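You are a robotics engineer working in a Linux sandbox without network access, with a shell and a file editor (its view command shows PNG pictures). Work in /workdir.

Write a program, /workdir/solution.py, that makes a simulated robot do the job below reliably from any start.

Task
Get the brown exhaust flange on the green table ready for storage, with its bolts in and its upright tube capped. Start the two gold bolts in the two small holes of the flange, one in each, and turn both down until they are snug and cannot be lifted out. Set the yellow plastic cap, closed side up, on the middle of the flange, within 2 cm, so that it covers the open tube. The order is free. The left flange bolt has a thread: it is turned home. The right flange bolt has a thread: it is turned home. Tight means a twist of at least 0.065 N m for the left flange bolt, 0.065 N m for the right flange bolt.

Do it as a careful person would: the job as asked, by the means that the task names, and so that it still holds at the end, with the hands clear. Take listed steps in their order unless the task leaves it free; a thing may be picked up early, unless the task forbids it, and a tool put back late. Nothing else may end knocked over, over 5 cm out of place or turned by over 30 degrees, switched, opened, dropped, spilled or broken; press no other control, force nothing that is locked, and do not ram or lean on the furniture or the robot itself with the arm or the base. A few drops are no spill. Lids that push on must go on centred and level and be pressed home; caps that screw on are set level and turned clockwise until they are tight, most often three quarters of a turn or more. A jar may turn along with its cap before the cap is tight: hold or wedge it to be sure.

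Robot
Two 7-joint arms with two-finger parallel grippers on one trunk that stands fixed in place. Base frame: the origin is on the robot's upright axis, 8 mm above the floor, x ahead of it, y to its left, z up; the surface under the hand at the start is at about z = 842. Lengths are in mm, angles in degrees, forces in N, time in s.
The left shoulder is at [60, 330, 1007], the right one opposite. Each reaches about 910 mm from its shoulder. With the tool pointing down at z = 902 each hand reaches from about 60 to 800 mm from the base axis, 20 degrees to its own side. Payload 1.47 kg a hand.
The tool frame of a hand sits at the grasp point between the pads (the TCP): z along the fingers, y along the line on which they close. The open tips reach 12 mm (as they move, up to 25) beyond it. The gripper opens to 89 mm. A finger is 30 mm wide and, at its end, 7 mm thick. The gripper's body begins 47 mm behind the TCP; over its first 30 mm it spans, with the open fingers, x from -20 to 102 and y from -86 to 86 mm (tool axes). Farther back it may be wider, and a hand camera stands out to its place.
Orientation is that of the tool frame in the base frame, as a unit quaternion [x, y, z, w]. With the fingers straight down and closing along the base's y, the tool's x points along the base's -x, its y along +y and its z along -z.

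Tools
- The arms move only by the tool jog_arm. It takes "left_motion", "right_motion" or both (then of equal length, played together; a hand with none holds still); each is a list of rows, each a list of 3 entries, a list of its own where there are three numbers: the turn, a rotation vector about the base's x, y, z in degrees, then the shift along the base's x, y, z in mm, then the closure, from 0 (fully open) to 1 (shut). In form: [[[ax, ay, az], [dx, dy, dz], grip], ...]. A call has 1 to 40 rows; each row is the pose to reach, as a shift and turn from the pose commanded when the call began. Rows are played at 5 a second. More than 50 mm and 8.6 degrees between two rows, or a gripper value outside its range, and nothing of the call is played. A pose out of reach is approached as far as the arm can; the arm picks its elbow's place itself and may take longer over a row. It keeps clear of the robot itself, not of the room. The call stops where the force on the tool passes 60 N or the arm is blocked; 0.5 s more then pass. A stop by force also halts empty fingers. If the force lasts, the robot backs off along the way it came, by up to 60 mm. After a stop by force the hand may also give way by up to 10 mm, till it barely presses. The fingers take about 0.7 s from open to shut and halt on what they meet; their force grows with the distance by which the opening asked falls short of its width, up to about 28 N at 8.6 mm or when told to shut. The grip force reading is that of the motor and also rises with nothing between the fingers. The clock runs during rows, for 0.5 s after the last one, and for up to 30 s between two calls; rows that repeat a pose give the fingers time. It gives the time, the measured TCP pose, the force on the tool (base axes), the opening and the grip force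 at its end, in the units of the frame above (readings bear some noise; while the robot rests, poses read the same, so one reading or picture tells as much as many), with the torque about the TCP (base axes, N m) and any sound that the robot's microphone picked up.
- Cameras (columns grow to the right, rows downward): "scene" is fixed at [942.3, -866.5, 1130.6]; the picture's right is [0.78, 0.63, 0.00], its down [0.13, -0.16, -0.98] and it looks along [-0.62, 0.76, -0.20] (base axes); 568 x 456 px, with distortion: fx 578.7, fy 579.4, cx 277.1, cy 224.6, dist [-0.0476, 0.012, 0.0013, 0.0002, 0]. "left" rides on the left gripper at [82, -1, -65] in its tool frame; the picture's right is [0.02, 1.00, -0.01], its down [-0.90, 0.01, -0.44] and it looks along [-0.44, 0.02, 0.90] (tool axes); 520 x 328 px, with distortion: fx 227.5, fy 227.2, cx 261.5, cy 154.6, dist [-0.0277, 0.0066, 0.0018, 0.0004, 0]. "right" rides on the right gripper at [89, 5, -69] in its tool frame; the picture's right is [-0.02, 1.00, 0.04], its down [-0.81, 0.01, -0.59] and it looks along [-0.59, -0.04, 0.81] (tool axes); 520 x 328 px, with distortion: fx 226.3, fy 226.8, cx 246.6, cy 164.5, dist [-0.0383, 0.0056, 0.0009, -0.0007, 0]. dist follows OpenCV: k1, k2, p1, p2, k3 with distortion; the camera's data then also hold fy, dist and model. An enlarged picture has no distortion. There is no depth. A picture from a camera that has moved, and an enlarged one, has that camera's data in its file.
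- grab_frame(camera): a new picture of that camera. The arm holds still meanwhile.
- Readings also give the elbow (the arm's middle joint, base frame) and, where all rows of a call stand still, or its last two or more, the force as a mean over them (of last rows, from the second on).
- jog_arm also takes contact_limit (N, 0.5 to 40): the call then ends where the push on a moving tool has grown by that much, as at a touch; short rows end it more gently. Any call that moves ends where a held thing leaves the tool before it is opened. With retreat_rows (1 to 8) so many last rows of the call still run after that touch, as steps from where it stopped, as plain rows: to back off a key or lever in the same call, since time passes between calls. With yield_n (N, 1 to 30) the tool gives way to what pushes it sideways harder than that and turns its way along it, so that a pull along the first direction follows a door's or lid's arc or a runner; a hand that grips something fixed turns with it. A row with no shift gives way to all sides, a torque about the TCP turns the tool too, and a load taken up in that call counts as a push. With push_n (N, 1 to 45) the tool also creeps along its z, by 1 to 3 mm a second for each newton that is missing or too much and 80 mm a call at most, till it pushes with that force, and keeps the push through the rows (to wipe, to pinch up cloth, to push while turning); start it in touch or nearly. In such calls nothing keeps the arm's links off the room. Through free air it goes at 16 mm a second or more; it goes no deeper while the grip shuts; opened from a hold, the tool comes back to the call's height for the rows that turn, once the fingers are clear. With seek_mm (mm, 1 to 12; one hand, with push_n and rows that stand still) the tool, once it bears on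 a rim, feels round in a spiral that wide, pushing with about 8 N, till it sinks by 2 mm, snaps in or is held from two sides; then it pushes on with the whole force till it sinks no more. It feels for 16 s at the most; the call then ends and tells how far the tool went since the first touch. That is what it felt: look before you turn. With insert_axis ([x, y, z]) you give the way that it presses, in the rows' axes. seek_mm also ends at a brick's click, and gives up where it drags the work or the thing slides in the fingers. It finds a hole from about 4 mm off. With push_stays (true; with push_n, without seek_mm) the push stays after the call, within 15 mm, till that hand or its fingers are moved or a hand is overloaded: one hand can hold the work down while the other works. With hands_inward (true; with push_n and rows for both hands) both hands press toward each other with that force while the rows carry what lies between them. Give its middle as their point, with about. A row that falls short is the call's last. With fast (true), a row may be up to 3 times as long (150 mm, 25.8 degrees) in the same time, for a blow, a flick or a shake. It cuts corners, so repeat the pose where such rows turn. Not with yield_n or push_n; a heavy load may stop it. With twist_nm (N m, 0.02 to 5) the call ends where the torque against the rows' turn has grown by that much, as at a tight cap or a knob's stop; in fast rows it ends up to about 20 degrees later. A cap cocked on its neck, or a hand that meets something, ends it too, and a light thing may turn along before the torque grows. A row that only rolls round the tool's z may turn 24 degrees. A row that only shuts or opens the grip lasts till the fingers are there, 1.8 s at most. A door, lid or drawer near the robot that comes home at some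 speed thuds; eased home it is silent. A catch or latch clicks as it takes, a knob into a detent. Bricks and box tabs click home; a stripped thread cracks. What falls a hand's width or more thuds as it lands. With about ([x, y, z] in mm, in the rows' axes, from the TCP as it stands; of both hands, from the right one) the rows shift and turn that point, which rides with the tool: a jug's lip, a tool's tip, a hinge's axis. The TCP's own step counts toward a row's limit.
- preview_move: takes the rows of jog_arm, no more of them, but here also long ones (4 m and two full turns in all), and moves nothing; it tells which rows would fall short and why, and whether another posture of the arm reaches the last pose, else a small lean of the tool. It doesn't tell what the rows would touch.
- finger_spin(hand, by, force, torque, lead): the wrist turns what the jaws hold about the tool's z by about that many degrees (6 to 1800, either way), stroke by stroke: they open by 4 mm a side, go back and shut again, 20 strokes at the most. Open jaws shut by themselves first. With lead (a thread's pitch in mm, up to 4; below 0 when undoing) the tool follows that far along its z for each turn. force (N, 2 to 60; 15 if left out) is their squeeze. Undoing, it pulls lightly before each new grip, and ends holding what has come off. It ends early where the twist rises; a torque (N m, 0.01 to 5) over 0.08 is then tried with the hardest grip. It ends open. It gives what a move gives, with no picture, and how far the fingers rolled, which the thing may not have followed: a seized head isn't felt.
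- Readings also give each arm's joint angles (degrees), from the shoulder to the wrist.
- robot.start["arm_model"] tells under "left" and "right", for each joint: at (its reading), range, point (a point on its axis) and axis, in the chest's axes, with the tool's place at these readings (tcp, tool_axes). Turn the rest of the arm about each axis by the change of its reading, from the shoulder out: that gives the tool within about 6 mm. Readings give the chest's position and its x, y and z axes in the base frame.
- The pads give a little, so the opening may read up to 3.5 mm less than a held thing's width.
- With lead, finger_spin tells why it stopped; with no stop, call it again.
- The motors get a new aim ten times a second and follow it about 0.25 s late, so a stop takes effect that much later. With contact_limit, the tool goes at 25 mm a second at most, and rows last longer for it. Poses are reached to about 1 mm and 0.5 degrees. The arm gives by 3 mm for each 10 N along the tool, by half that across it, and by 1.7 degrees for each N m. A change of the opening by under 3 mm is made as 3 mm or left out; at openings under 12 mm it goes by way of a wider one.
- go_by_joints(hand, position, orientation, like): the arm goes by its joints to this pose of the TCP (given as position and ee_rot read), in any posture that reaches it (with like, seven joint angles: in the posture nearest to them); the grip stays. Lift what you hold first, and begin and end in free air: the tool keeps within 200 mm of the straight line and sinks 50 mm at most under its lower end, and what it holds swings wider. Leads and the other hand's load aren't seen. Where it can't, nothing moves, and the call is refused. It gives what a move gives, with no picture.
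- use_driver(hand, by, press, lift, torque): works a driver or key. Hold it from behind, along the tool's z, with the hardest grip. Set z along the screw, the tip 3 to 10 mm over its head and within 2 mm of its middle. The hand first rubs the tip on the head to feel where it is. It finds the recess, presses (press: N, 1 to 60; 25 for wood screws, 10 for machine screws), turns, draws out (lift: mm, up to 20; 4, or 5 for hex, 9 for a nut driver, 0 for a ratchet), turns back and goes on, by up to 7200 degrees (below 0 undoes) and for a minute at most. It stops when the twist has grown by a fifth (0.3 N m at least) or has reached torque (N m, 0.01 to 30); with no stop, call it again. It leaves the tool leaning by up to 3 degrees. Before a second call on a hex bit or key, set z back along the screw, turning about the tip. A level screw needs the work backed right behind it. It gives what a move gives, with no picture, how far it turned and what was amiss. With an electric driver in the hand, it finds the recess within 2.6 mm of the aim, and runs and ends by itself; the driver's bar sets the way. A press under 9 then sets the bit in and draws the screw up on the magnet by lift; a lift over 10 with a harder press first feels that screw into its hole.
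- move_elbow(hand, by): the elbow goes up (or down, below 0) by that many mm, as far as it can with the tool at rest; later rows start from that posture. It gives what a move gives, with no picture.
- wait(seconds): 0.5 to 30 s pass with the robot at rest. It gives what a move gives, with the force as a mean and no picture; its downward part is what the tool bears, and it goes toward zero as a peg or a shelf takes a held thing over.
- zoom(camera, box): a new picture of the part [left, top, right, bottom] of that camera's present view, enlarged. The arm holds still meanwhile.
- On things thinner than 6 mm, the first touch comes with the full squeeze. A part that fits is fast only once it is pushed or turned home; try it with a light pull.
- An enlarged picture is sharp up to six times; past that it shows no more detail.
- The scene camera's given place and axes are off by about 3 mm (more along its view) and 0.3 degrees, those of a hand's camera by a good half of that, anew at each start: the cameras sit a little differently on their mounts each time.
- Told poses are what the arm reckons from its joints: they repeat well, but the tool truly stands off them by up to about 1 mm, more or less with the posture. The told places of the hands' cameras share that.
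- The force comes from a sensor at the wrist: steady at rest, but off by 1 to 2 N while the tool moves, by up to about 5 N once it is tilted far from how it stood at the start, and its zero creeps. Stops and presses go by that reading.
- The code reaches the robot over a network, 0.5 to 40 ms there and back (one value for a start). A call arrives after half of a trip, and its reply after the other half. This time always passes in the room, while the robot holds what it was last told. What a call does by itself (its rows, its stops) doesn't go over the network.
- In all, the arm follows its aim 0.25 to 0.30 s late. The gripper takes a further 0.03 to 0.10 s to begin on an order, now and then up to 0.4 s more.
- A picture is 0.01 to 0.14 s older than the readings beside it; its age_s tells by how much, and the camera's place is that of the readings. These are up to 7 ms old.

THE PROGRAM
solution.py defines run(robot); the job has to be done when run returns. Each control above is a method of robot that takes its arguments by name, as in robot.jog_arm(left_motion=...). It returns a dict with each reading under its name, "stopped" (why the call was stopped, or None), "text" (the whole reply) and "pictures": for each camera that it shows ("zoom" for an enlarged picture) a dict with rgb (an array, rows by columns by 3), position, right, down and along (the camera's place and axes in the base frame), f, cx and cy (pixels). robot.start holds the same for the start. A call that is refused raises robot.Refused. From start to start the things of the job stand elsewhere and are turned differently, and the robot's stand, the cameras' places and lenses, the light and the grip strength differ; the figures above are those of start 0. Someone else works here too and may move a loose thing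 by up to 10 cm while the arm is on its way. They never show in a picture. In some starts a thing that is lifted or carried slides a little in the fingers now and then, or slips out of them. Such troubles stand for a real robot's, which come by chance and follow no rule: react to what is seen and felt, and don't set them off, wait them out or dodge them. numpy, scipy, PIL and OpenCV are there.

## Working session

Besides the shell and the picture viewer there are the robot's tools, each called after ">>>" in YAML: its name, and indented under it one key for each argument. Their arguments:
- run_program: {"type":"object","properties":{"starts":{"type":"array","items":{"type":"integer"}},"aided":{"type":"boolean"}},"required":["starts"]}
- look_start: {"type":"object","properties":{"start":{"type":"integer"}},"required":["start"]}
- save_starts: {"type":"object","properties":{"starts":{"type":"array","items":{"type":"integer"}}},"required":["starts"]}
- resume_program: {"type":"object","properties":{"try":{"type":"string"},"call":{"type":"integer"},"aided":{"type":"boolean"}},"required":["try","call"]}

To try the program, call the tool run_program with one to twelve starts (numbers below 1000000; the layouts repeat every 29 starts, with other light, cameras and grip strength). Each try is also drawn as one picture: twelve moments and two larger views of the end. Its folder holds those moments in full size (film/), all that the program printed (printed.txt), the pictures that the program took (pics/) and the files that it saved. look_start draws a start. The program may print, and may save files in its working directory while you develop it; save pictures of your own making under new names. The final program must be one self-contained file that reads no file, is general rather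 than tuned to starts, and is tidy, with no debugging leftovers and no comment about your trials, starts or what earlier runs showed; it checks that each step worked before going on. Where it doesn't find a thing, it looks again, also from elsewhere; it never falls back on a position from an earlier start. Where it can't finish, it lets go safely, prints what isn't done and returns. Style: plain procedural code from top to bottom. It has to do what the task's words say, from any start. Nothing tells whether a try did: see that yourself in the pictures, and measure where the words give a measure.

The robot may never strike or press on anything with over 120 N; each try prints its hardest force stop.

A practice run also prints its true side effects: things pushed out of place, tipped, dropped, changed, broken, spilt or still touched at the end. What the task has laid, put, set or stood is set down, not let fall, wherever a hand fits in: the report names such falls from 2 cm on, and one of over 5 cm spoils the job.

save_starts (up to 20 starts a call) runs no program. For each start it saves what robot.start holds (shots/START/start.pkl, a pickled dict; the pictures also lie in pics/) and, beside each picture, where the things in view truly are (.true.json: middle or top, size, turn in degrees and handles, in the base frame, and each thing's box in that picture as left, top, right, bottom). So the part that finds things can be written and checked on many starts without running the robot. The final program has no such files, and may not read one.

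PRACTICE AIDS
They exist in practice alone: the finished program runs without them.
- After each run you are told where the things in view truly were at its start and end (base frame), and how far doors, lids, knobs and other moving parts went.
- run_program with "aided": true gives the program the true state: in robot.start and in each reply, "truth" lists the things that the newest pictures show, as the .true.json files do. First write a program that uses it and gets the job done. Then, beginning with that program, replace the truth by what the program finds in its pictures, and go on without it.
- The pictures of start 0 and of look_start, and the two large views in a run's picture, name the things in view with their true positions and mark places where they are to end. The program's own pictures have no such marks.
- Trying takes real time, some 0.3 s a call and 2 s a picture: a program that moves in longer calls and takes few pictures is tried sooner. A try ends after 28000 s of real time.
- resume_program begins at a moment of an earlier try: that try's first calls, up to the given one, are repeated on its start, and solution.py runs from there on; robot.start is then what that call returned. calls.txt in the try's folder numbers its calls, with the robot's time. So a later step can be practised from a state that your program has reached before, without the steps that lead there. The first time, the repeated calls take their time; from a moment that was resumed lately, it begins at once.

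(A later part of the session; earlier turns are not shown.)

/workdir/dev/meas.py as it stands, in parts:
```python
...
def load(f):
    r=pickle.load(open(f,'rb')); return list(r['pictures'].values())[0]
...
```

```bash
cd /workdir && cat src/60_job.py dev/debug.py dev/build.sh
```

```text
# ---------------------------------------------------------------- picking up and putting down

GRIP_OVER_COLLAR = 3.0
HEAD_GRIP = COLLAR_TOP + GRIP_OVER_COLLAR + tip_reach(HEAD_WIDTH)   # the TCP over the tip of a held bolt
REGRIP_WIDTH = 25.0     # passes the corners of a bolt's head and still misses the tube


def feel_height(job):
    """Touches the flange's plate with the fingertips, which ties the camera's heights to the hand's."""
    side = max((1, -1), key=lambda side: len(turning_range(job, side)))

    def above_hole():
        return np.r_[hole(job, side) + (tip_reach(HEAD_WIDTH) + 45) * UP, np.median(turning_range(job, side)), 0]

    job["asked_width"] = HEAD_WIDTH
    touch = shifted(hover_over_flange(job, above_hole), -45 * UP)
    if slide(job, shifted(touch, 9 * UP), contact_limit=6) or not slide(job, shifted(touch, -9 * UP), 0.8, contact_limit=3):
        raise RuntimeError("the plate was not felt where it was seen")
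    error = (tool_pose(job)[1][2] - touch[2]) * UP
    job["mount_error"] = job["mount_error"] + np.r_[error @ lens_at(job, tool_pose(job))["pose"][0], 0, 0, 0]
    job.update(table=job["table"] + error[2], flange=(job["flange"][0], job["flange"][1] + error))
    rise(job, 100)


def head_grasps(pose):
    """Upright stances that take a standing bolt across two flats."""
    return [np.r_[pose[1] + HEAD_GRIP * UP, bearing(pose[0][:, 0]) + yaw, 0] for yaw in range(0, 360, 60)]


def rim_grasp(point, width, yaw, leans, heights):
    """The stance that pinches a rim at the point, leaning by leans[0], or None.

    The pads reach as far past the point as the ground allows, which lies the given
    heights under it when the hand has the given leans (on picking up and putting down).
    """
    offsets = np.arange(-9.0, 9.1)
    depths = np.min([(height - 1 - (PAD_HALF + np.sign(lean) * offsets) * abs(np.sin(lean))) / np.cos(lean)
                     for lean, height in zip(np.radians(leans), heights)], 0).clip(None, 9)
    best = (depths - 0.05 * abs(offsets)).argmax()
    if depths[best] < 2.5:
        return None
    stance = np.r_[point, yaw, leans[0]]
    return shifted(stance, -stance_pose(stance)[0] @ [offsets[best], 0, tip_reach(width) - depths[best]])


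def best_stance(job, stances, width, clutter=(), at_flange=False):
    """The stance with the most room and reach and the least lean, or None if none will do."""
    stances = [stance for stance in stances if stance is not None and 25 < wrist_turn(job, stance) < 335
               and spare_reach(job, shifted(stance, 30 * UP)) > 3]
    if not stances:
        return None
    rooms = room(job, stances, width, clutter, at_flange)
    merits = [min(gap, 28) + min(spare_reach(job, stance), 25) / 2 - abs(stance[4]) / 5
              - abs(wrist_turn(job, stance) - 180) * (0.01 + abs(stance[4]) / 1000) - 100 * (gap < 3)
              for stance, gap in zip(stances, rooms)]
    return stances[np.argmax(merits)] if rooms[np.argmax(merits)] >= 3 else None


def pick_up(job, kind, pose, grasp, width):
    """Takes the part and lifts it. It is looked at above and between the fingers, in case it has moved."""
    job["asked_width"] = width + 16
    offset = grasp[:3] - middle_of(kind, pose)
    travel(job, shifted(grasp, 30 * UP))
    for tolerance in (4, 3):
        seen, _ = see_part(job, kind, middle_of(kind, pose), 14)
        if seen is None or length(middle_of(kind, seen) - middle_of(kind, pose)) > tolerance:
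            raise RuntimeError(f"the {kind['name']} is no longer where it was")
        pose, grasp = seen, np.r_[middle_of(kind, seen) + offset, grasp[3:]]
        if tool_pose(job)[1][2] > grasp[2] + 5 and slide(job, grasp, 5, contact_limit=5):
            raise RuntimeError(f"the fingers met something on the way down to the {kind['name']}")
    trim(job, grasp)
    set_opening(job, max(width - 8, 12) if kind is YELLOW_CAP else 0)
    if not -3.5 < reading_of(job, "width") - width < 1.5:
        raise RuntimeError(f"the fingers did not close on the {kind['name']} as they should")
    tool = tool_pose(job)
    job["load"] = {"kind": kind, "width": reading_of(job, "width"), "in_hand": (tool[0].T @ pose[0], unplace(tool, pose[1]))}
    job["bare_spots"].append(np.r_[middle_of(kind, pose)[:2], job["table"]])
    rise(job, grasp[2] - job["table"] + LOW_THINGS + 6)


def let_go(job, margin=14):
    job["load"] = None
    set_opening(job, reading_of(job, "width") + margin)


def fetch_bolt(job):
    """Ends with a bolt held upright by its head."""
    pose, clutter = find_part(job, GOLD_BOLT)
    grasp = best_stance(job, head_grasps(pose), HEAD_WIDTH + 16, clutter) if tilt_of(pose) < 10 else None
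    if grasp is None:
        raise LookupError("no grasp")
    pick_up(job, GOLD_BOLT, pose, grasp, HEAD_WIDTH)


def fetch_cap(job):
    """Ends with the cap held closed side up."""
    pose, clutter = find_part(job, YELLOW_CAP)
    width = 2 * CAP_RADIUS * length(pose[0][0])
    grasps = [rim_grasp(pose[1] + 12 * UP, width, yaw, [lean], [11]) for yaw in range(0, 360, 15) for lean in (0, 15, 30, 45)]
    grasp = best_stance(job, grasps, width + 16, clutter)
    if grasp is None:
        raise LookupError("no grasp")
    pick_up(job, YELLOW_CAP, pose, grasp, width)


# ---------------------------------------------------------------- the bolts

def turning_range(job, side):
    """The longest run of yaws, 5 degrees apart, through which the hand can turn a bolt in that hole."""
    top = hole(job, side) + HEAD_GRIP * UP
    if spare_reach(job, np.r_[top + 25 * UP, 0, 0]) < 4:
        return []
    yaws = heading(job, top) + np.arange(25, 336, 5)
    free = room(job, [np.r_[top - SHANK_LENGTH * UP, yaw, 0] for yaw in yaws], REGRIP_WIDTH, at_flange=True) > 10
    runs, _ = ndimage.label(free)
    return yaws[runs == 1 + np.bincount(runs, minlength=2)[1:].argmax()]


def roll_steps(degrees, sink=0.0, pivot=np.zeros(3)):
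    """Steps that turn the hand about the upright through a point beside the TCP."""
    count = int(np.ceil(abs(degrees) / 22))
    return [(share * degrees * UP, pivot - turn("z", share * degrees) @ pivot - share * sink * UP)
            for share in np.arange(1, count + 1) / count]


def stroke_length(yaws):
    """Whole sixths of a turn, so that each new grip meets flats again."""
    return min(300, 60 * int((yaws[-1] - yaws[0] - 5) // 60))


def start_bolt(job, side):
    """Sets the held bolt on the hole and turns it under a light push till a pull shows that the thread holds."""
    def above_hole():
        return np.r_[hole(job, side) + (HEAD_GRIP + 23) * UP, turning_range(job, side)[-1], 0]

    stance = hover_over_flange(job, above_hole)
    see_load(job)
    pivot = load_pose(job)[1] - tool_pose(job)[1]
    touch = np.r_[hole(job, side) - pivot, stance[3:]]
    early = slide(job, shifted(touch, 4 * UP), 5, contact_limit=5)
    if see_flange(job, hole(job, side)) > 2 or early:
        raise RuntimeError("the hole is not where the bolt came down")
    touch = np.r_[hole(job, side) - pivot, stance[3:]]
    trim(job, shifted(touch, 4 * UP))
    hanging = reading_of(job, "force")[2]
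    if not slide(job, shifted(touch, -4 * UP), 0.7, contact_limit=3):
        raise RuntimeError("the bolt met nothing at the hole")
    jog(job, [(0 * UP, 0 * UP)] * 3, push_n=5)
    jog(job, roll_steps(-stroke_length(turning_range(job, side))), push_n=5, twist_nm=0.1)
    for _ in range(5):
        pull = hanging - reading_of(job, "force")[2]
        if pull > 1.2:
            job["started"].add(side)
            job["last_seen"] = None
            jog(job, [(0 * UP, -0.4 * pull * UP)])
            let_go(job, REGRIP_WIDTH - HEAD_WIDTH)
            return
        jog(job, [(0 * UP, (0.8 - 0.3 * min(pull, 0)) * UP)] * 3)
    raise RuntimeError("the thread did not catch")


def grip_started_bolt(job, side):
    """Takes the head of the bolt in that hole at the start of a stroke. Gives how far it has yet to go."""
    def above_hole():
        return np.r_[hole(job, side) + (HEAD_GRIP + 23) * UP, np.median(turning_range(job, side)), 0]

    job["asked_width"] = REGRIP_WIDTH
    if length(tool_pose(job)[1] - hole(job, side) - (HEAD_GRIP - 7) * UP) > 12:
        hover_over_flange(job, above_hole)
    else:
        see_flange(job, hole(job, side))
    bolt = see_bolt_in_hole(job, side)
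    if bolt is None:
        job["started"].discard(side)
        job["last_seen"] = hole(job, side)
        raise RuntimeError("the bolt is not in its hole")
    last = turning_range(job, side)[-1]
    grip = np.r_[bolt[1] + HEAD_GRIP * UP, present_stance(job)[3], 0]
    if slide(job, grip, 5, contact_limit=5):
        raise RuntimeError("the fingers met something on the way down to the bolt's head")
    trim(job, grip)
    yaw = last + 5 - (last + 5 - bearing(bolt[0][:, 0])) % 60
    return bolt[1][2] + SHANK_LENGTH - hole(job, side)[2], wrist_turn(job, np.r_[grip[:3], yaw]) - wrist_turn(job, grip)


def turn_home(job, side):
    """Turns the bolt down stroke by stroke till its collar seats, and snugs it."""
    gap, back = grip_started_bolt(job, side)
    yaws = turning_range(job, side)
    stroke = stroke_length(yaws)
    first = min(stroke, 60 * int((wrist_turn(job, present_stance(job)) + back - wrist_turn(job, np.r_[hole(job, side), yaws[0]])) // 60))
    while gap > -3:
        steps = roll_steps(back) if abs(back) > 1 else [(0 * UP, 0 * UP)]
        if jog(job, steps + steps[-1:]):
            raise RuntimeError("the open hand met something as it turned back")
        idle = reading_of(job, "moment")[2]
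        set_opening(job, 0)
        if abs(reading_of(job, "width") - HEAD_WIDTH) > 1.8:
            raise RuntimeError("the fingers missed the flats of the bolt")
        back, first = first or stroke, 0
        if jog(job, roll_steps(-back, PITCH * back / 360), twist_nm=0.06):
            snug(job, idle)
            return
        gap -= PITCH * back / 360
        set_opening(job, REGRIP_WIDTH)
    raise RuntimeError("the bolt turns without getting tight")


def snug(job, idle):
    """Turns on in small steps till the twist is there. If the flange turns along, it is pressed on the table."""
    for step in range(14):
        press = -1.5 * UP if 6 <= step < 11 else 0 * UP
        jog(job, [(-1.2 * UP, press)] + [(-2.4 * UP, press)] * 2)
        if step and reading_of(job, "moment")[2] - idle > SNUG - 0.005:
            if step >= 6:
                jog(job, [(0 * UP, 1.5 * (min(step, 10) - 5) * UP)])
            set_opening(job, REGRIP_WIDTH)
            return
    raise RuntimeError("the bolt did not get snug")


def fit_bolt(job, side):
    if side not in job["started"]:
        if not job["load"]:
            fetch_bolt(job)
        start_bolt(job, side)
    turn_home(job, side)
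    rise(job, 90)
    see_flange(job, hole(job, side))
    bolt = see_bolt_in_hole(job, side)
    if bolt is None or bolt[1][2] + SHANK_LENGTH - hole(job, side)[2] > 1.5:
        raise RuntimeError("the bolt's collar is not down on the plate")


# ---------------------------------------------------------------- the cap

def fit_cap(job):
    if not job["load"]:
        fetch_cap(job)

    def on_tube(gap):
        lean, rim = present_stance(job)[4], place(job["flange"], (TUBE_TOP + gap) * UP)
        stances = [np.r_[rim, heading(job, rim) + wrist, lean] for wrist in range(30, 331, 15)]
        return best_stance(job, [shifted(stance, -stance_pose(stance)[0] @ job["load"]["in_hand"][1]) for stance in stances],
                           2 * CAP_RADIUS + 16, at_flange=True)

    hover_over_flange(job, lambda: on_tube(15))
    see_load(job)
    seat = shifted(present_stance(job), place(job["flange"], TUBE_TOP * UP) - load_pose(job)[1])
    slide(job, shifted(seat, 4 * UP), 5, contact_limit=5)
    trim(job, shifted(seat, 4 * UP))
    if not slide(job, shifted(seat, -CAP_HEIGHT * UP), 0.8, contact_limit=3):
        raise RuntimeError("the cap met nothing at the tube")
    let_go(job)
    rise(job, 130)
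    see_flange(job, job["flange"][1] + TUBE_TOP * UP)
    take_view(job, job["flange"][1] + TUBE_TOP * UP, 45)


# ---------------------------------------------------------------- the job

def back_off(job):
    """After a setback: opens empty fingers a little and lifts the hand clear of the work."""
    if not job["load"] and job["asked_width"] < reading_of(job, "width") - 2:
        let_go(job, 8)
    rise(job, 95)
    pause(job, 1)


def attempt(job, what, step, tries):
    """Runs a step of the job, anew after each setback, and tells whether it got done."""
    for number in range(tries):
        try:
            if number:
                back_off(job)
            step()
            return True
        except (RuntimeError, job["robot"].Refused) as setback:
            print(f"{what}: {setback}")
        except LookupError as dead_end:
            print(f"{what}: {dead_end}")
            break
    return False


def begin(robot):
    """Finds roughly where the work is in the first pictures and picks the arm that reaches it best."""
    job = {"robot": robot, "reading": robot.start, "asked_width": FULL_WIDTH, "mount_error": np.zeros(6),
           "table": NOMINAL_TABLE, "flange": None, "cylinder_head": None, "survey": [], "load": None,
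           "last_seen": None, "bare_spots": [], "started": set()}
    pictures = robot.start["pictures"]
    views = {hand: make_view(pictures[hand], tool_pose(dict(job, hand=hand)), FULL_WIDTH) for hand in SHOULDER}
    views["scene"] = make_view(pictures["scene"])
    flange, _ = search_flange(list(views.values()), [350, 0], 1000, NOMINAL_TABLE + np.array([-8, 0, 8]))
    caps = search_yellow(list(views.values()), flange[1], 420, flange[1][2] + 12, YELLOW_CAP["spot"])
    work = (flange[1] + (caps[0][0] if caps else flange[1])) / 2
    job["hand"] = min(SHOULDER, key=lambda hand: length((work + flange[1]) / 2 - SHOULDER[hand]))
    lens = make_view(pictures[job["hand"]], tool_pose(job), 0.0)
    job.update(lens=lens, mount=(lens["tool"][0].T @ lens["told"][0], unplace(lens["tool"], lens["told"][1])))
    return job, work


def run(robot):
    job, work = begin(robot)
    park_other_arm(job, work)
    attempt(job, "looking over the table", lambda: survey_table(job, work), 2)
    attempt(job, "feeling the height", lambda: feel_height(job), 4)
    undone = []
    for what, step in (("first bolt", lambda: fit_bolt(job, 1)), ("second bolt", lambda: fit_bolt(job, -1)),
                       ("cap", lambda: fit_cap(job))):
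        job["last_seen"] = None
        if not attempt(job, what, step, 5):
            undone.append(what)
            if job["load"]:
                break
    rise(job, HIGH)
    print("not done: " + ", ".join(undone) if undone else "done")


# ---- practice-only instrumentation
import traceback as _tb, time as _time
np.set_printoptions(suppress=True, linewidth=200, precision=1)
_LOG = []
def _log(*a): _LOG.append(' '.join(str(x) for x in a))
def _f(x):
    if isinstance(x, tuple) and len(x) == 2 and isinstance(x[0], np.ndarray) and x[0].shape == (3, 3):
        return f"<{x[1]} y{bearing(x[0][:,0]):.1f} t{tilt_of(x):.1f}>"
    if isinstance(x, dict): return x.get('name', '.')
    if isinstance(x, (tuple, list)): return '(' + ','.join(_f(y) for y in x) + ')' if len(x) < 4 else f'[{len(x)}]'
    if isinstance(x, np.ndarray): return str(x) if x.size < 8 else f'[{len(x)}]'
    if isinstance(x, float): return f'{x:.2f}'
    return '.' if callable(x) else str(x)
_J = {}
def _wrap(name):
    fn = globals().get(name)
    if fn is None: return
    def w(*a, **k):
        if a and isinstance(a[0], dict) and 'robot' in a[0]: _J['job'] = a[0]
        try: r = fn(*a, **k)
        except Exception as e:
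            _log('!', name, repr(e)); raise
        extra = ''
        j = _J.get('job')
        if name in ('see_flange', 'measure_flange', 'feel_height'): extra = _f(j['flange']) + f" sup {_J.get('sup',0):.2f}"
        if name in ('measure_flange', 'feel_height') and j['flange']: extra += f" me {j['mount_error'].round(2).tolist()} sc {length(j['flange'][0][0]):.4f} table {j['table']:.1f}"
        if name == 'see_load' and j['load']: extra = f"{j['load']['in_hand'][1]} axis {np.degrees(j['load']['in_hand'][0][:2,2])} sup {_J.get('sup',0):.2f}"
        if name == 'see_bolt_in_hole': extra = f"sup {_J.get('sup',0):.2f}"
        _log('>', name, ' '.join(_f(x) for x in a[1:]), '=', _f(r), extra)
        return r
    globals()[name] = w
for _n in 'see_flange measure_flange feel_height see_load see_bolt_in_hole match_patch best_stance search_cylinder_head search_flange turning_range pick_up grip_started_bolt put_down see_cap_on_tube'.split(): _wrap(_n)
_es = edge_support
def edge_support(*a):
    _J['sup'] = _es(*a); return _J['sup']
class _R:
    def __init__(s, r): s._r = r; s.start = r.start; s.Refused = r.Refused; s.n = 0; s.last = {}
    def __getattr__(s, name):
        def call(**k):
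            r = getattr(s._r, name)(**k); s.n += 1
            if 'time' in r:
                h = 'left' if 'left_motion' in k else 'right' if 'right_motion' in k else _J['job']['hand']
                rows = k.get(h + '_motion', [[0, 0, 0]])
                st = present_stance({'reading': r, 'hand': h})
                ex = [l[:150] for l in r['text'].split('\n') if not l.startswith(('chest', 'left_', 'right_', 'time')) and 'joints allow' not in l]
                _log(f"{s.n} {r['time']} {name[:3]} {h[0]}{len(rows)}", {a: b for a, b in k.items() if 'motion' not in a} or '', st, 'F', r[h + '_force'], 'Mz', r[h + '_moment'][2], 'w', r[h + '_width'], 'q7', round(r[h + '_joint angles'][6]), 'el', round(r[h + '_elbow'][2]), ex or '')
            else:
                tr = []
                for t in r.get('truth') or []:
                    if 'flange' in t['name'] or 'cap' in t['name']:
                        d = f"{t['name'][:5]}{[int(x) for x in t['centre']]}y{t['yaw']:.0f}t{t['tilt']}"
                        if s.last.get(t['name']) != d: tr.append(d); s.last[t['name']] = d
                _log(s.n, name, k.get('camera', r['text'][:200]), k.get('box', ''), ' '.join(tr))
                for p in r.get('pictures', {}).values():
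                    j = _J.get('job')
                    if j: _J.setdefault('pics', []).append((s.n, {a: b for a, b in p.items() if a != 'rgb'}, tool_pose(j), reading_of(j, 'width'), {a: (j[a] if a != 'load' or not j[a] else dict(j[a], kind=j[a]['kind']['name'])) for a in ('mount_error', 'table', 'flange', 'cylinder_head', 'load', 'hand', 'mount')}))
            return r
        return call
_run = run
def run(robot):
    import pickle
    t = _time.process_time()
    try: _run(_R(robot))
    except Exception: print(_tb.format_exc()[-900:])
    finally:
        _log('cpu', _time.process_time() - t)
        open('log.txt', 'w').write('\n'.join(_LOG)); pickle.dump(_J.get('pics'), open('pics.pkl', 'wb'))
cd /workdir; cat src/*.py > dev/lib.py
if [ "$1" = final ]; then cp dev/lib.py solution.py; else cat dev/lib.py $1 dev/debug.py > solution.py; fi
python3 -c "import solution"; rm -rf __pycache__
```

```bash
cd /workdir && ls runs/009_start0 | head -20; grep -n "pick_up" runs/009_start0/log.txt | cut -c1-200; awk '/pick_up cap|pick_up Runt/{f=1} f' runs/009_start0/log.txt | head -40 | cut -c1-230
```

```text
calls.txt
film
film.png
log.txt
pics
pics.pkl
printed.txt
solution.py
54:> pick_up bolt <[ 468.  -250.9  842.3] y12.0 t0.0> [ 468.  -250.9  888.3  192.     0. ] 17.00 = None 
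149:> pick_up bolt <[ 634.3 -329.3  842.3] y72.3 t0.0> [ 634.3 -329.3  888.3  192.3    0. ] 17.00 = None 
269:> pick_up cap <[ 574.3 -442.1  842.3] y0.0 t0.0> [ 577.4 -440.4  870.5   30.    45. ] 53.46 = None 
> pick_up cap <[ 574.3 -442.1  842.3] y0.0 t0.0> [ 577.4 -440.4  870.5   30.    45. ] 53.46 = None 
> best_stance [21] 69.20 = [ 530.2 -208.3  941.8  194.5   45.1] 
218 367.3 jog r23  [ 530.1 -207.8  942.1 -165.8   44.8] F [0.2, -0.2, 0.3] Mz 0.03 w 53.2 q7 96 el 1304 
219 zoom right [120, 134, 378, 297] reser[533, -207, 920]y-102t0
> search_flange [ 533.5 -207.4  842.3] 240 (842.29) = (<[ 536.5 -210.4  842.3] y114.0 t0.0>,0.18) 
220 368.9 wai r1 {'seconds': 1} [ 530.2 -207.9  942.6 -165.8   44.9] F [0.2, -0.1, 0.3] Mz 0.03 w 53.2 q7 96 el 1304 
221 grab_frame right  reser[533, -207, 921]y-102t0
> search_flange [ 533.5 -207.4  842.3] 240 (842.29) = (<[ 773.5 -306.4  842.3] y156.0 t0.0>,0.19) 
222 374.1 jog r15  [ 533.4 -207.6 1050.7 -225.4    0.2] F [0.4, 0.2, 0.1] Mz 0.0 w 53.2 q7 59 el 1298 
223 375.6 wai r1 {'seconds': 1} [ 533.4 -207.7 1050.8 -225.3    0.2] F [0.5, 0.2, 0.1] Mz 0.0 w 53.2 q7 59 el 1298 
224 grab_frame right  reser[524, -198, 1033]y-155t45
> search_flange [ 533.5 -207.4  842.3] 240 (842.29) = (<[ 536.5 -210.4  842.3] y114.0 t0.0>,0.75) 
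> see_flange [ 530.2 -208.3  897.3] = 0.64 <[ 533.8 -207.6  842.3] y115.8 t0.0> sup 0.84
> best_stance [21] 69.20 = [ 551.7 -203.   935.7  194.5    0.2] 
225 zoom right [140, 152, 353, 286] 
! see_load RuntimeError('the part has shifted in the fingers')
226 377.3 wai r1 {'seconds': 1} [ 533.4 -207.7 1050.8 -225.3    0.2] F [0.4, 0.0, 0.0] Mz 0.01 w 53.2 q7 59 el 1298 
> best_stance [21] 69.20 = [ 551.7 -203.   935.7  194.5    0.2] 
227 380.5 jog r13  [ 551.5 -203.6  936.2 -165.6    0.1] F [0.2, -0.1, -0.1] Mz 0.01 w 53.2 q7 -6 el 1287 
228 zoom right [109, 76, 387, 252] reser[538, -207, 918]y-95t45
> see_flange [ 551.7 -203.   897.3] = 0.37 <[ 533.7 -207.3  842.3] y115.5 t0.0> sup 0.68
> best_stance [21] 69.20 = [ 551.6 -202.7  935.6  194.5    0.1] 
229 zoom right [140, 152, 353, 286] 
! see_load RuntimeError('the part has shifted in the fingers')
230 381.4 jog r1  [ 552.  -202.8  937.  -165.6    0.2] F [0.2, -0.2, 0.0] Mz 0.01 w 53.2 q7 -6 el 1287 
231 382.9 wai r1 {'seconds': 1} [ 552.  -202.8  937.  -165.6    0.2] F [0.3, -0.2, 0.1] Mz 0.01 w 53.2 q7 -6 el 1287 
> best_stance [21] 69.20 = [ 551.6 -202.7  935.7  194.5    0.2] 
232 383.6 jog r1  [ 551.3 -203.6  936.1 -165.6    0.2] F [0.4, 0.0, 0.0] Mz 0.01 w 53.2 q7 -6 el 1287 
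233 zoom right [109, 76, 387, 252] 
> see_flange [ 551.6 -202.7  897.3] = 0.08 <[ 533.6 -207.4  842.3] y115.6 t0.0> sup 0.68
> best_stance [21] 69.20 = [ 551.5 -202.8  935.7  194.5    0.2] 
234 zoom right [140, 152, 353, 286] 
! see_load RuntimeError('the part has shifted in the fingers')
235 384.4 jog r1  [ 551.4 -203.5  937.  -165.6    0.2] F [0.3, -0.2, -0.1] Mz 0.01 w 53.2 q7 -6 el 1287 
236 385.9 wai r1 {'seconds': 1} [ 551.4 -203.5  937.  -165.6    0.2] F [0.3, -0.1, -0.1] Mz 0.01 w 53.2 q7 -6 el 1287 
> best_stance [21] 69.20 = [ 551.5 -202.8  935.7  194.5    0.2] 
237 386.9 jog r2  [ 551.6 -202.4  936.2 -165.2    0.4] F [0.0, 0.2, 0.7] Mz 0.0 w 53.2 q7 -6 el 1287 
238 zoom right [110, 77, 387, 252] reser[539, -206, 918]y-95t45
> see_flange [ 551.5 -202.8  897.3] = 0.29 <[ 533.4 -207.5  842.3] y115.6 t0.0> sup 0.68
> best_stance [21] 69.20 = [ 551.3 -202.9  935.7  194.5    0.4] 
```

```bash
cd /workdir; cat dev/mont.py; cat dev/data.py
```

```text
import sys
from PIL import Image, ImageDraw
out,cols,scale=sys.argv[1],int(sys.argv[2]),float(sys.argv[3])
ims=[Image.open(f).convert('RGB') for f in sys.argv[4:]]
ims=[i.resize((int(i.width*scale),int(i.height*scale)),Image.LANCZOS) for i in ims]
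w=max(i.width for i in ims);h=max(i.height for i in ims)
M=Image.new('RGB',(w*cols,h*((len(ims)+cols-1)//cols)))
for k,i in enumerate(ims):
    M.paste(i,((k%cols)*w,(k//cols)*h)); ImageDraw.Draw(M).text(((k%cols)*w+2,(k//cols)*h+2),sys.argv[4+k].replace('runs/','').replace('pics/','')[-30:],fill=(0,255,255))
M.save(out)
import pickle,glob,os,sys
import numpy as np
def pic(f):
    r=pickle.load(open(f,'rb')); p=list(r['pictures'].values())[0]; p['truth']=r.get('truth'); return p
def dataset(d):
    h,T,log=pickle.load(open(d+'/truth.pkl','rb'))
    g=lambda pat:[pic(f) for f in sorted(glob.glob(f'{d}/??_{pat}.pkl'))]
    st=pickle.load(open(glob.glob(d+'/??_start.pkl')[0],'rb'))
    T0=dict(T); T0.update({t['name']:t for t in st['truth']})
    return dict(name=d.split('start')[-1],h=h,T=T0,Tend=T,log=log,start=st,g=g,z0=T['exhaust flange']['foot_top_z'][0])
def alldata():
    return [dataset(os.path.dirname(f)) for f in sorted(glob.glob('/workdir/runs/*/truth.pkl'),key=lambda f:int(f.split('start')[-1].split('/')[0]))]
def tile(ims,cols):
    import cv2
    ims=[cv2.cvtColor(i,cv2.COLOR_GRAY2RGB) if i.ndim==2 else i for i in ims]
    h=max(i.shape[0] for i in ims);w=max(i.shape[1] for i in ims)
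    M=np.zeros((h*((len(ims)+cols-1)//cols),w*cols,3),np.uint8)
    for k,i in enumerate(ims): M[(k//cols)*h:(k//cols)*h+i.shape[0],(k%cols)*w:(k%cols)*w+i.shape[1]]=i
    cv2.imwrite('/workdir/dev/v.png',M[...,::-1])
np.set_printoptions(suppress=True,linewidth=200)
```

```bash
cd /workdir && ls runs/009_start0/pics | tail -32 | tr '\n' ' '; sed -n 235,269p runs/009_start0/log.txt | cut -c1-200
```

```text
245_scene.json 245_scene.png 247_zoom.json 247_zoom.png 249_zoom.json 249_zoom.png 251_zoom.json 251_zoom.png 255_zoom.json 255_zoom.png 257_right.json 257_right.png 261_right.json 261_right.png 262_zoom.json 262_zoom.png 265_zoom.json 265_zoom.png 266_zoom.json 266_zoom.png 270_zoom.json 270_zoom.png 271_zoom.json 271_zoom.png 275_zoom.json 275_zoom.png 276_zoom.json 276_zoom.png 280_zoom.json 280_zoom.png 281_zoom.json 281_zoom.png 191 335.2 jog r1  [ 558.3 -259.   894.9  -16.8   -0.2] F [0.5, 0.3, 0.2] Mz 0.01 w 16.8 q7 -146 el 1281 
192 338.2 jog r11 {'twist_nm': 0.06} [ 558.3 -259.   893.9 -249.1   -0.1] F [-0.2, 0.6, -0.1] Mz -0.1 w 16.8 q7 80 el 1284 ['stopped in row 11 (right hand): the torque grew by the amount asked; the co
193 339.3 jog r3  [ 558.3 -259.   893.9 -251.2   -0.1] F [0.1, 0.0, 0.1] Mz 0.11 w 16.8 q7 82 el 1284 
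194 340.5 jog r3  [ 558.3 -259.   893.9 -253.6   -0.1] F [0.4, -0.2, 0.0] Mz 0.11 w 16.8 q7 84 el 1284 
195 341.4 jog r1  [ 558.3 -259.   893.9 -253.6   -0.1] F [0.5, 0.1, 0.0] Mz 0.0 w 24.9 q7 84 el 1284 
196 342.7 jog r3  [ 558.3 -258.8  932.2 -253.6   -0.1] F [0.2, 0.0, -0.2] Mz 0.0 w 24.9 q7 83 el 1289 
197 zoom right [132, 95, 379, 250] exhau[533, -207, 869]y-64t0 right[558, -259, 863]y106t0 left [508, -156, 863]y120t0
> see_flange [ 558.4 -259.   862.2] = 2.49 <[ 533.5 -207.4  842.3] y115.4 t0.0> sup 0.76
198 zoom right [183, 122, 314, 204] 
> see_bolt_in_hole -1 = <[ 558.2 -258.8  847.8] y-13.8 t0.0> sup 0.89
199 345.6 jog r9  [ 639.6 -405.2 1052.7 -262.7   -0.3] F [0.2, 0.2, 0.2] Mz 0.0 w 24.9 q7 77 el 1257 
200 zoom right [163, 35, 339, 146] 
201 347.4 jog r6  [ 462.4 -249.9 1051.8 -243.5    0.3] F [0.2, -0.4, -0.1] Mz 0.02 w 24.9 q7 72 el 1304 
202 zoom right [163, 37, 339, 148] 
203 349.0 jog r5  [ 633.1 -328.2 1052.6 -254.7   -0.2] F [0.5, -0.3, 0.5] Mz 0.0 w 24.9 q7 77 el 1265 
204 zoom right [165, 36, 341, 147] 
205 350.1 jog r2  [ 683.9 -271.7 1052.  -265.1    0. ] F [0.4, 0.0, -0.2] Mz 0.0 w 24.9 q7 93 el 1219 
206 zoom right [0, 40, 170, 148] 
> match_patch . (<[ 909.5 -253.4  842.3] y0.0 t0.0>) [327] [7] = (<[ 904.6 -249.5  842.3] y0.0 t0.0>,0.11) 
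207 351.8 jog r5  [ 532.6 -207.3 1052.5 -255.5    0.3] F [0.5, 0.0, -0.2] Mz 0.01 w 24.9 q7 90 el 1298 
208 grab_frame right  
209 grab_frame scene  
210 353.9 jog r7  [ 599.1 -469.8 1053.3   75.7   -0.2] F [0.6, 0.0, 0.4] Mz 0.0 w 24.9 q7 90 el 1274 
211 zoom right [165, 35, 340, 146] 
> match_patch . (<[ 581.5 -437.4  842.3] y0.0 t0.0>) [327] [7] = (<[ 574.3 -442.1  842.3] y0.0 t0.0>,0.95) 
> best_stance [96] 69.46 [5364] = [ 577.4 -440.4  870.5   30.    45. ] 
212 357.4 jog r13  [ 577.3 -440.5  899.6   30.    45.1] F [0.4, -0.2, -0.4] Mz -0.02 w 70.0 q7 147 el 1153 
213 zoom right [156, 157, 341, 274] 
> match_patch . (<[ 582.3 -436.1  842.3] y0.0 t0.0>) [327] [7] = (<[ 574.9 -441.5  842.3] y0.0 t0.0>,0.87) 
214 359.2 jog r6 {'contact_limit': 5} [ 577.6 -439.9  871.7   30.    45.1] F [0.5, -0.1, 0.2] Mz -0.03 w 70.0 q7 148 el 1147 
215 zoom right [135, 149, 359, 290] 
> match_patch . (<[ 582.9 -435.5  842.3] y0.0 t0.0>) [327] [7] = (<[ 574.8 -441.7  842.3] y0.0 t0.0>,0.87) 
216 360.8 jog r1  [ 577.7 -439.9  871.9   30.    45.1] F [-0.6, 0.0, 3.3] Mz -0.02 w 53.2 q7 148 el 1147 
217 361.9 jog r3  [ 577.3 -440.1  912.6   30.    45.1] F [0.4, -0.1, -0.4] Mz -0.01 w 53.2 q7 146 el 1155 
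> pick_up cap <[ 574.3 -442.1  842.3] y0.0 t0.0> [ 577.4 -440.4  870.5   30.    45. ] 53.46 = None 
```

```bash
cd /workdir && grep -n "^!" runs/009_start7/log.txt | cut -c1-200; tail -32 runs/009_start7/log.txt | cut -c1-330
```

```text
243:! pick_up RuntimeError('the hand fell short of its goal (out of reach)')
252:! pick_up RuntimeError('the hand fell short of its goal (out of reach)')
261:! pick_up RuntimeError('the hand fell short of its goal (out of reach)')
271:! pick_up RuntimeError('the cap is no longer where it was')
281:! pick_up RuntimeError('the hand fell short of its goal (out of reach)')
! pick_up RuntimeError('the hand fell short of its goal (out of reach)')
199 339.1 wai l1 {'seconds': 1} [ 646.4   57.8 1058.    52.6    4.5] F [0.1, 0.5, -0.1] Mz -0.01 w 69.5 q7 -103 el 1136 
200 340.0 jog l1  [ 625.3   65.4 1057.4   49.9    0.1] F [0.3, 0.2, -0.7] Mz -0.01 w 69.5 q7 -105 el 1220 
201 grab_frame left  
202 341.1 jog l2  [ 626.    66.1 1059.1   49.9    0. ] F [0.5, 0.4, -0.2] Mz -0.01 w 69.5 q7 -105 el 1220 
203 zoom left [98, 87, 235, 174] 
> match_patch . (<[774.2  -3.6 848.1] y0.0 t0.0>) [327] [7] = (<[766.2  -1.7 848.1] y0.0 t0.0>,0.97) 
> best_stance [96] 69.10 [2016] = [766.9  -2.1 876.7 150.   30. ] 
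204 342.6 jog l18  [ 656.    52.4 1057.9   72.2    6.6] F [0.3, 0.3, -0.3] Mz -0.02 w 69.3 q7 -84 el 1134 ['left hand out of reach, approached as far as the arm can: row 4 (row 4: the arm is stretched; short by 11.0 mm and 7.0 degrees)']
! pick_up RuntimeError('the hand fell short of its goal (out of reach)')
205 344.1 wai l1 {'seconds': 1} [ 655.9   52.4 1058.3   72.2    6.6] F [0.4, 0.3, -0.3] Mz -0.02 w 69.5 q7 -84 el 1134 
206 345.2 jog l2  [ 625.2   64.6 1058.4   64.7   -0.2] F [0.2, 0.1, 0.1] Mz -0.01 w 69.5 q7 -89 el 1220 
207 grab_frame left  
208 346.1 jog l1  [ 626.1   66.7 1058.9   65.3    0.1] F [0.4, 0.3, -0.1] Mz -0.01 w 69.5 q7 -89 el 1223 
209 zoom left [77, 56, 226, 151] 
> match_patch . (<[774.2  -1.7 848.1] y0.0 t0.0>) [327] [7] = (<[767.2  -1.6 848.1] y0.0 t0.0>,0.96) 
> best_stance [96] 69.21 [1189] = [768.   -1.4 876.7 195.   30. ] 
210 351.8 jog l21  [ 768.    -1.6  907.9 -165.3   29.9] F [0.4, 0.2, -0.3] Mz -0.03 w 69.5 q7 49 el 1128 
211 zoom left [190, 141, 350, 242] reser[806, -36, 856]y179t0
! pick_up RuntimeError('the cap is no longer where it was')
212 353.8 jog l3  [ 768.5   -1.5  941.3 -165.4   30. ] F [0.2, 0.5, -0.2] Mz -0.05 w 69.5 q7 47 el 1128 
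213 355.3 wai l1 {'seconds': 1} [ 768.5   -1.4  941.3 -165.4   30. ] F [0.2, 0.4, -0.1] Mz -0.06 w 69.5 q7 47 el 1128 
214 358.4 jog l12  [ 624.4   64.7 1058.3 -114.9    0.2] F [0.3, 0.2, -0.2] Mz -0.01 w 69.5 q7 86 el 1222 
215 grab_frame left  
216 359.3 jog l1  [ 623.1   61.  1058.1 -115.4   -0.2] F [0.5, 0.6, 0.1] Mz -0.01 w 69.5 q7 85 el 1217 
217 zoom left [329, 42, 483, 140] 
> match_patch . (<[797.2 -23.6 848.1] y0.0 t0.0>) [327] [7] = (<[804.4 -37.4 848.1] y0.0 t0.0>,0.95) 
> best_stance [96] 68.81 [4673] = [800.9 -36.5 876.3 165.   45. ] 
218 360.6 jog l16  [ 660.4   40.3 1056.5 -132.8    9.4] F [0.3, 0.5, -0.4] Mz -0.01 w 69.3 q7 72 el 1137 ['left hand out of reach, approached as far as the arm can: row 3 (row 3: the arm is stretched; short by 9.0 mm and 3.0 degrees)']
! pick_up RuntimeError('the hand fell short of its goal (out of reach)')
219 361.7 jog l1  [ 658.7   40.8 1058.9 -132.6    9.3] F [0.2, 0.5, -0.4] Mz -0.02 w 69.3 q7 72 el 1157 
cpu 11.79716619
```

```bash
cd /workdir && cat runs/009_start12/printed.txt; grep -n "twist" runs/009_start12/log.txt | cut -c1-140 | tail -5; awk '/the torque grew/{f=1} f' runs/009_start12/log.txt | head -48 | cut -c1-150
```

```text
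first bolt: the bolt did not get snug
second bolt: no grasp
not done: second bolt
112:86 153.1 jog r14 {'twist_nm': 0.06} [ 633.5 -216.1  904.2   46.2   -0.2] F [-0.2, 0.2, 0.0] Mz 0.01 w 16.8 q7 148 el 1249 
116:90 162.8 jog r14 {'twist_nm': 0.06} [ 634.4 -215.8  903.7   46.3   -0.1] F [0.3, -0.4, 0.1] Mz 0.01 w 16.8 q7 148 el 1249 
120:94 171.2 jog r14 {'twist_nm': 0.06} [ 634.1 -216.5  902.3 -247.4    0.1] F [0.1, 0.3, 0.1] Mz 0.01 w 16.8 q7 85 el 1247 ['stopped in row
153:120 204.9 jog r11 {'twist_nm': 0.06} [ 634.3 -216.2  902.2   78.7   -0.1] F [0.4, 0.9, -0.1] Mz 0.0 w 16.8 q7 116 el 1248 
157:124 211.9 jog r14 {'twist_nm': 0.06} [ 634.3 -216.7  901.8 -122.1    0.1] F [-0.2, -0.1, 0.1] Mz 0.0 w 17.1 q7 -34 el 1240 ['stopped in 
94 171.2 jog r14 {'twist_nm': 0.06} [ 634.1 -216.5  902.3 -247.4    0.1] F [0.1, 0.3, 0.1] Mz 0.01 w 16.8 q7 85 el 1247 ['stopped in row 13 (right han
95 172.3 jog r3  [ 634.1 -216.5  902.3 -250.     0.1] F [-0.1, -0.2, 0.0] Mz 0.01 w 16.8 q7 88 el 1247 
96 173.5 jog r3  [ 634.  -216.5  902.3 -252.2   -0. ] F [0.1, 0.1, 0.0] Mz 0.0 w 16.8 q7 90 el 1247 
97 174.6 jog r3  [ 634.  -216.5  902.3 -254.7    0.1] F [0.3, 0.3, 0.0] Mz 0.01 w 16.8 q7 92 el 1247 
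98 175.8 jog r3  [ 634.  -216.5  902.3 -257.1    0.1] F [0.0, 0.3, 0.0] Mz 0.0 w 16.8 q7 94 el 1247 
99 176.9 jog r3  [ 634.  -216.5  902.3 -259.4   -0. ] F [-0.1, 0.0, 0.1] Mz 0.01 w 16.8 q7 96 el 1247 
100 178.1 jog r3  [ 634.  -216.5  902.3 -261.8   -0. ] F [0.1, -0.3, 0.2] Mz 0.0 w 16.8 q7 99 el 1247 
101 179.2 jog r3  [ 633.9 -216.5  902.3 -264.3   -0. ] F [-0.5, -0.2, 2.3] Mz 0.0 w 16.8 q7 101 el 1247 
102 180.3 jog r3  [ 633.9 -216.5  902.2 -266.8   -0. ] F [-2.0, -0.3, 5.4] Mz 0.01 w 16.8 q7 103 el 1248 
103 181.5 jog r3  [ 633.9 -216.5  902.2 -268.9    0. ] F [-2.7, -0.9, 6.8] Mz 0.01 w 16.8 q7 105 el 1248 
104 182.6 jog r3  [ 633.8 -216.5  902.2   88.2    0. ] F [-4.4, -1.4, 9.8] Mz 0.02 w 16.8 q7 108 el 1248 
105 183.8 jog r3  [ 633.9 -216.5  902.2   86.1    0. ] F [-4.9, -1.3, 11.4] Mz 0.01 w 16.8 q7 110 el 1248 
106 184.9 jog r3  [ 634.  -216.5  902.2   83.7    0. ] F [-5.1, -1.3, 11.3] Mz 0.01 w 16.8 q7 112 el 1248 
107 186.0 jog r3  [ 634.1 -216.5  902.2   81.4    0.1] F [-5.0, -1.1, 11.5] Mz 0.02 w 16.8 q7 114 el 1248 
108 187.2 jog r3  [ 634.2 -216.5  902.2   79.1   -0. ] F [-4.9, -1.3, 11.3] Mz 0.02 w 16.8 q7 117 el 1248 
109 188.6 jog r1  [ 634.1 -216.5  902.    79.1    0. ] F [0.1, 0.0, -0.1] Mz 0.01 w 24.9 q7 117 el 1248 
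110 189.7 jog r3  [ 634.1 -216.4  938.    79.     0. ] F [0.5, -0.3, -0.7] Mz 0.01 w 24.9 q7 116 el 1254 
111 191.2 wai r1 {'seconds': 1} [ 634.2 -216.5  938.1   79.     0. ] F [0.1, -0.1, -0.1] Mz 0.0 w 24.9 q7 116 el 1254 
> turning_range 1 = [63] 
112 195.0 jog r16  [ 633.8 -215.8  938.9 -168.9    0.2] F [0.3, 0.2, 0.5] Mz 0.0 w 24.9 q7 10 el 1249 
113 zoom right [161, 125, 406, 280] right[634, -215, 871]y79t0
> see_flange [ 633.9 -216.2  905.2] = 1.33 <[ 596.9 -259.6  850.2] y49.3 t0.0> sup 0.79
> turning_range 1 = [63] 
114 zoom right [203, 152, 320, 225] 
> see_bolt_in_hole 1 = <[ 633.8 -216.4  857.2] y18.9 t0.0> sup 0.91
> turning_range 1 = [63] 
115 197.4 jog r8 {'contact_limit': 5} [ 634.  -216.8  903.8 -168.9   -0.1] F [0.4, 0.2, 0.3] Mz 0.01 w 24.9 q7 10 el 1243 
116 198.2 jog r1  [ 633.2 -216.   903.3 -168.9   -0.1] F [0.2, -0.1, 0.0] Mz 0.01 w 24.9 q7 10 el 1243 
117 198.9 jog r1  [ 633.8 -216.6  903.4 -168.9    0.2] F [0.2, 0.0, 0.0] Mz 0.01 w 24.9 q7 10 el 1244 
> grip_started_bolt 1 = (2.06,127.80) 
> turning_range 1 = [63] 
118 200.9 jog r7  [ 634.3 -217.   903.2  -41.    -0.1] F [0.3, -0.1, 0.1] Mz 0.01 w 24.9 q7 -109 el 1225 
119 201.8 jog r1  [ 634.3 -216.8  903.2  -40.9   -0.1] F [0.3, 0.5, 0.1] Mz 0.02 w 16.8 q7 -109 el 1225 
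120 204.9 jog r11 {'twist_nm': 0.06} [ 634.3 -216.2  902.2   78.7   -0.1] F [0.4, 0.9, -0.1] Mz 0.0 w 16.8 q7 116 el 1248 
121 205.9 jog r1  [ 634.5 -216.6  902.2   78.7   -0.1] F [0.0, 0.1, -0.2] Mz 0.0 w 24.9 q7 116 el 1248 
122 209.0 jog r12  [ 633.9 -216.4  902.   -41.1    0.1] F [0.2, -0.1, 0.5] Mz 0.0 w 24.9 q7 -109 el 1226 
123 209.9 jog r1  [ 633.9 -216.7  902.1  -41.1    0.1] F [0.1, -0.3, 0.1] Mz 0.01 w 16.8 q7 -109 el 1226 
124 211.9 jog r14 {'twist_nm': 0.06} [ 634.3 -216.7  901.8 -122.1    0.1] F [-0.2, -0.1, 0.1] Mz 0.0 w 17.1 q7 -34 el 1240 ['stopped in row 6 (right h
125 213.0 jog r3  [ 634.3 -216.7  901.8 -124.2    0.1] F [0.1, -0.4, 0.1] Mz 0.04 w 17.1 q7 -32 el 1240 
126 214.2 jog r3  [ 634.4 -216.7  901.8 -126.8    0.1] F [0.1, -0.2, -0.1] Mz 0.04 w 17.1 q7 -30 el 1240 
127 215.3 jog r3  [ 634.4 -216.7  901.7 -129.1    0.2] F [0.3, 0.1, 0.1] Mz 0.06 w 17.1 q7 -28 el 1241 
128 216.5 jog r3  [ 634.4 -216.7  901.7 -131.6    0.1] F [0.1, 0.2, 0.1] Mz 0.06 w 17.1 q7 -26 el 1241 
129 217.6 jog r3  [ 634.4 -216.7  901.7 -133.8    0.2] F [0.3, 0.0, -0.1] Mz 0.05 w 17.1 q7 -23 el 1241 
130 218.7 jog r3  [ 634.6 -216.9  901.6 -136.5    0.1] F [0.4, -0.2, 0.0] Mz 0.05 w 17.1 q7 -21 el 1241 
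131 219.9 jog r3  [ 634.9 -217.1  901.6 -138.4    0.1] F [1.9, -1.2, 2.2] Mz 0.23 w 17.1 q7 -19 el 1242 
132 220.6 jog r1  [ 634.9 -217.1  901.6 -138.5    0.1] F [2.7, -1.0, 0.7] Mz 0.18 w 17.1 q7 -19 el 1242 
133 221.6 jog r1  [ 634.1 -216.4  901.5 -139.     0.1] F [0.1, 0.0, -0.2] Mz 0.01 w 24.9 q7 -19 el 1242 
134 222.7 jog r3  [ 634.  -216.4  940.9 -139.     0.2] F [0.1, 0.0, -0.1] Mz 0.01 w 24.9 q7 -20 el 1248 
```

```bash
cd /workdir && python3 -c "
import pickle,json
s=pickle.load(open('shots/0/start.pkl','rb'))
m=s['arm_model']
for h in ('left','right'):
    print(h, {k:v for k,v in m[h].items() if k!='joints'})
    for j in m[h]['joints']: print('  ',j)
"; ls shots/0/pics; python3 -c "
import json
t=json.load(open('/workdir/shots/0/pics/000_scene.true.json'))
t=t if isinstance(t,list) else t.get('things',t)
for x in t: print({k:v for k,v in x.items() if k not in ('box',)})
" | cut -c1-260
```

```text
left {'at': [34.29, 3.22, 11.69, 78.54, -0.73, 98.32, -134.03], 'range': [[-175.0, 175.0], [-116.0, 118.0], [-175.0, 175.0], [-3.0, 181.0], [-175.0, 175.0], [-95.0, 178.0], [-175.0, 175.0]], 'point': [[60.0, 330.0, 0.0], [60.0, 330.0, 0.0], [73.6, 320.7, 292.5], [110.0, 283.0, 289.7], [338.8, 48.5, 415.8], [338.8, 48.5, 415.8], [391.8, -6.0, 318.8]], 'axis': [[0.0, 0.0, -1.0], [0.5634, 0.8262, 0.0], [-0.0464, 0.0316, -0.9984], [0.7188, 0.6951, -0.0114], [-0.689, 0.7102, -0.1446], [0.7176, 0.6965, 0.0012], [-0.0007, -0.001, 1.0]], 'slides': [False, False, False, False, False, False, False], 'tcp': [391.9, -5.8, 169.0], 'tool_axes': [[-1.0, -0.0019, -0.0007], [-0.0019, 1.0, 0.001], [0.0007, 0.001, -1.0]]}
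000_left.json
000_left.png
000_left.true.json
000_right.json
000_right.png
000_right.true.json
000_scene.json
000_scene.png
000_scene.true.json
{'name': 'exhaust flange', 'centre': [533.0, -207.0, 869.0], 'size': [154.0, 92.0, 55.0], 'yaw': -64.0, 'tilt': 0, 'foot_top_z': [842.0, 897.0]}
{'name': 'reservoir cap', 'centre': [638.0, -404.0, 850.0], 'size': [53.0, 53.0, 16.0], 'yaw': 90.0, 'tilt': 0, 'foot_top_z': [842.0, 858.0]}
{'name': 'fourth spark plug', 'centre': [471.0, -485.0, 979.0], 'size': [23.0, 20.0, 78.0], 'yaw': 23.0, 'tilt': 0, 'foot_top_z': [940.0, 1018.0]}
{'name': 'third spark plug', 'centre': [387.0, -521.0, 979.0], 'size': [23.0, 20.0, 78.0], 'yaw': 23.0, 'tilt': 0, 'foot_top_z': [940.0, 1018.0]}
{'name': 'second spark plug', 'centre': [303.0, -558.0, 979.0], 'size': [23.0, 20.0, 78.0], 'yaw': 23.0, 'tilt': 0, 'foot_top_z': [940.0, 1018.0]}
{'name': 'cylinder head', 'centre': [329.0, -503.0, 904.0], 'size': [400.0, 170.0, 125.0], 'yaw': 23.0, 'tilt': 0, 'foot_top_z': [842.0, 967.0]}
{'name': 'left flange bolt', 'centre': [468.0, -251.0, 857.0], 'size': [24.0, 24.0, 31.0], 'yaw': -48.0, 'tilt': 0, 'foot_top_z': [842.0, 873.0]}
{'name': 'right flange bolt', 'centre': [634.0, -329.0, 857.0], 'size': [24.0, 24.0, 31.0], 'yaw': -48.0, 'tilt': 0, 'foot_top_z': [842.0, 873.0]}
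{'name': 'bolt dish', 'centre': [600.0, -609.0, 851.0], 'size': [149.0, 149.0, 19.0], 'yaw': 46.0, 'tilt': 0, 'foot_top_z': [842.0, 861.0]}
{'name': 'bucket tappet', 'centre': [437.0, -716.0, 857.0], 'size': [31.0, 31.0, 25.0], 'yaw': 93.0, 'tilt': 0, 'foot_top_z': [845.0, 870.0]}
{'name': 'm-ten bolt', 'centre': [685.0, -527.0, 860.0], 'size': [18.0, 16.0, 36.0], 'yaw': 25.0, 'tilt': 0, 'foot_top_z': [842.0, 878.0]}
{'name': 'm-ten bolt', 'centre': [722.0, -507.0, 860.0], 'size': [18.0, 16.0, 36.0], 'yaw': 67.0, 'tilt': 0, 'foot_top_z': [842.0, 878.0]}
{'name': 'bucket tappet', 'centre': [444.0, -765.0, 857.0], 'size': [31.0, 31.0, 25.0], 'yaw': 96.0, 'tilt': 0, 'foot_top_z': [845.0, 870.0]}
{'name': 'm-ten bolt', 'centre': [724.0, -565.0, 860.0], 'size': [18.0, 16.0, 36.0], 'yaw': 58.0, 'tilt': 0, 'foot_top_z': [842.0, 878.0]}Traceback (most recent call last):
  File "<string>", line 7, in <module>
    for j in m[h]['joints']: print('  ',j)
             ~~~~^^^^^^^^^^
KeyError: 'joints'
```

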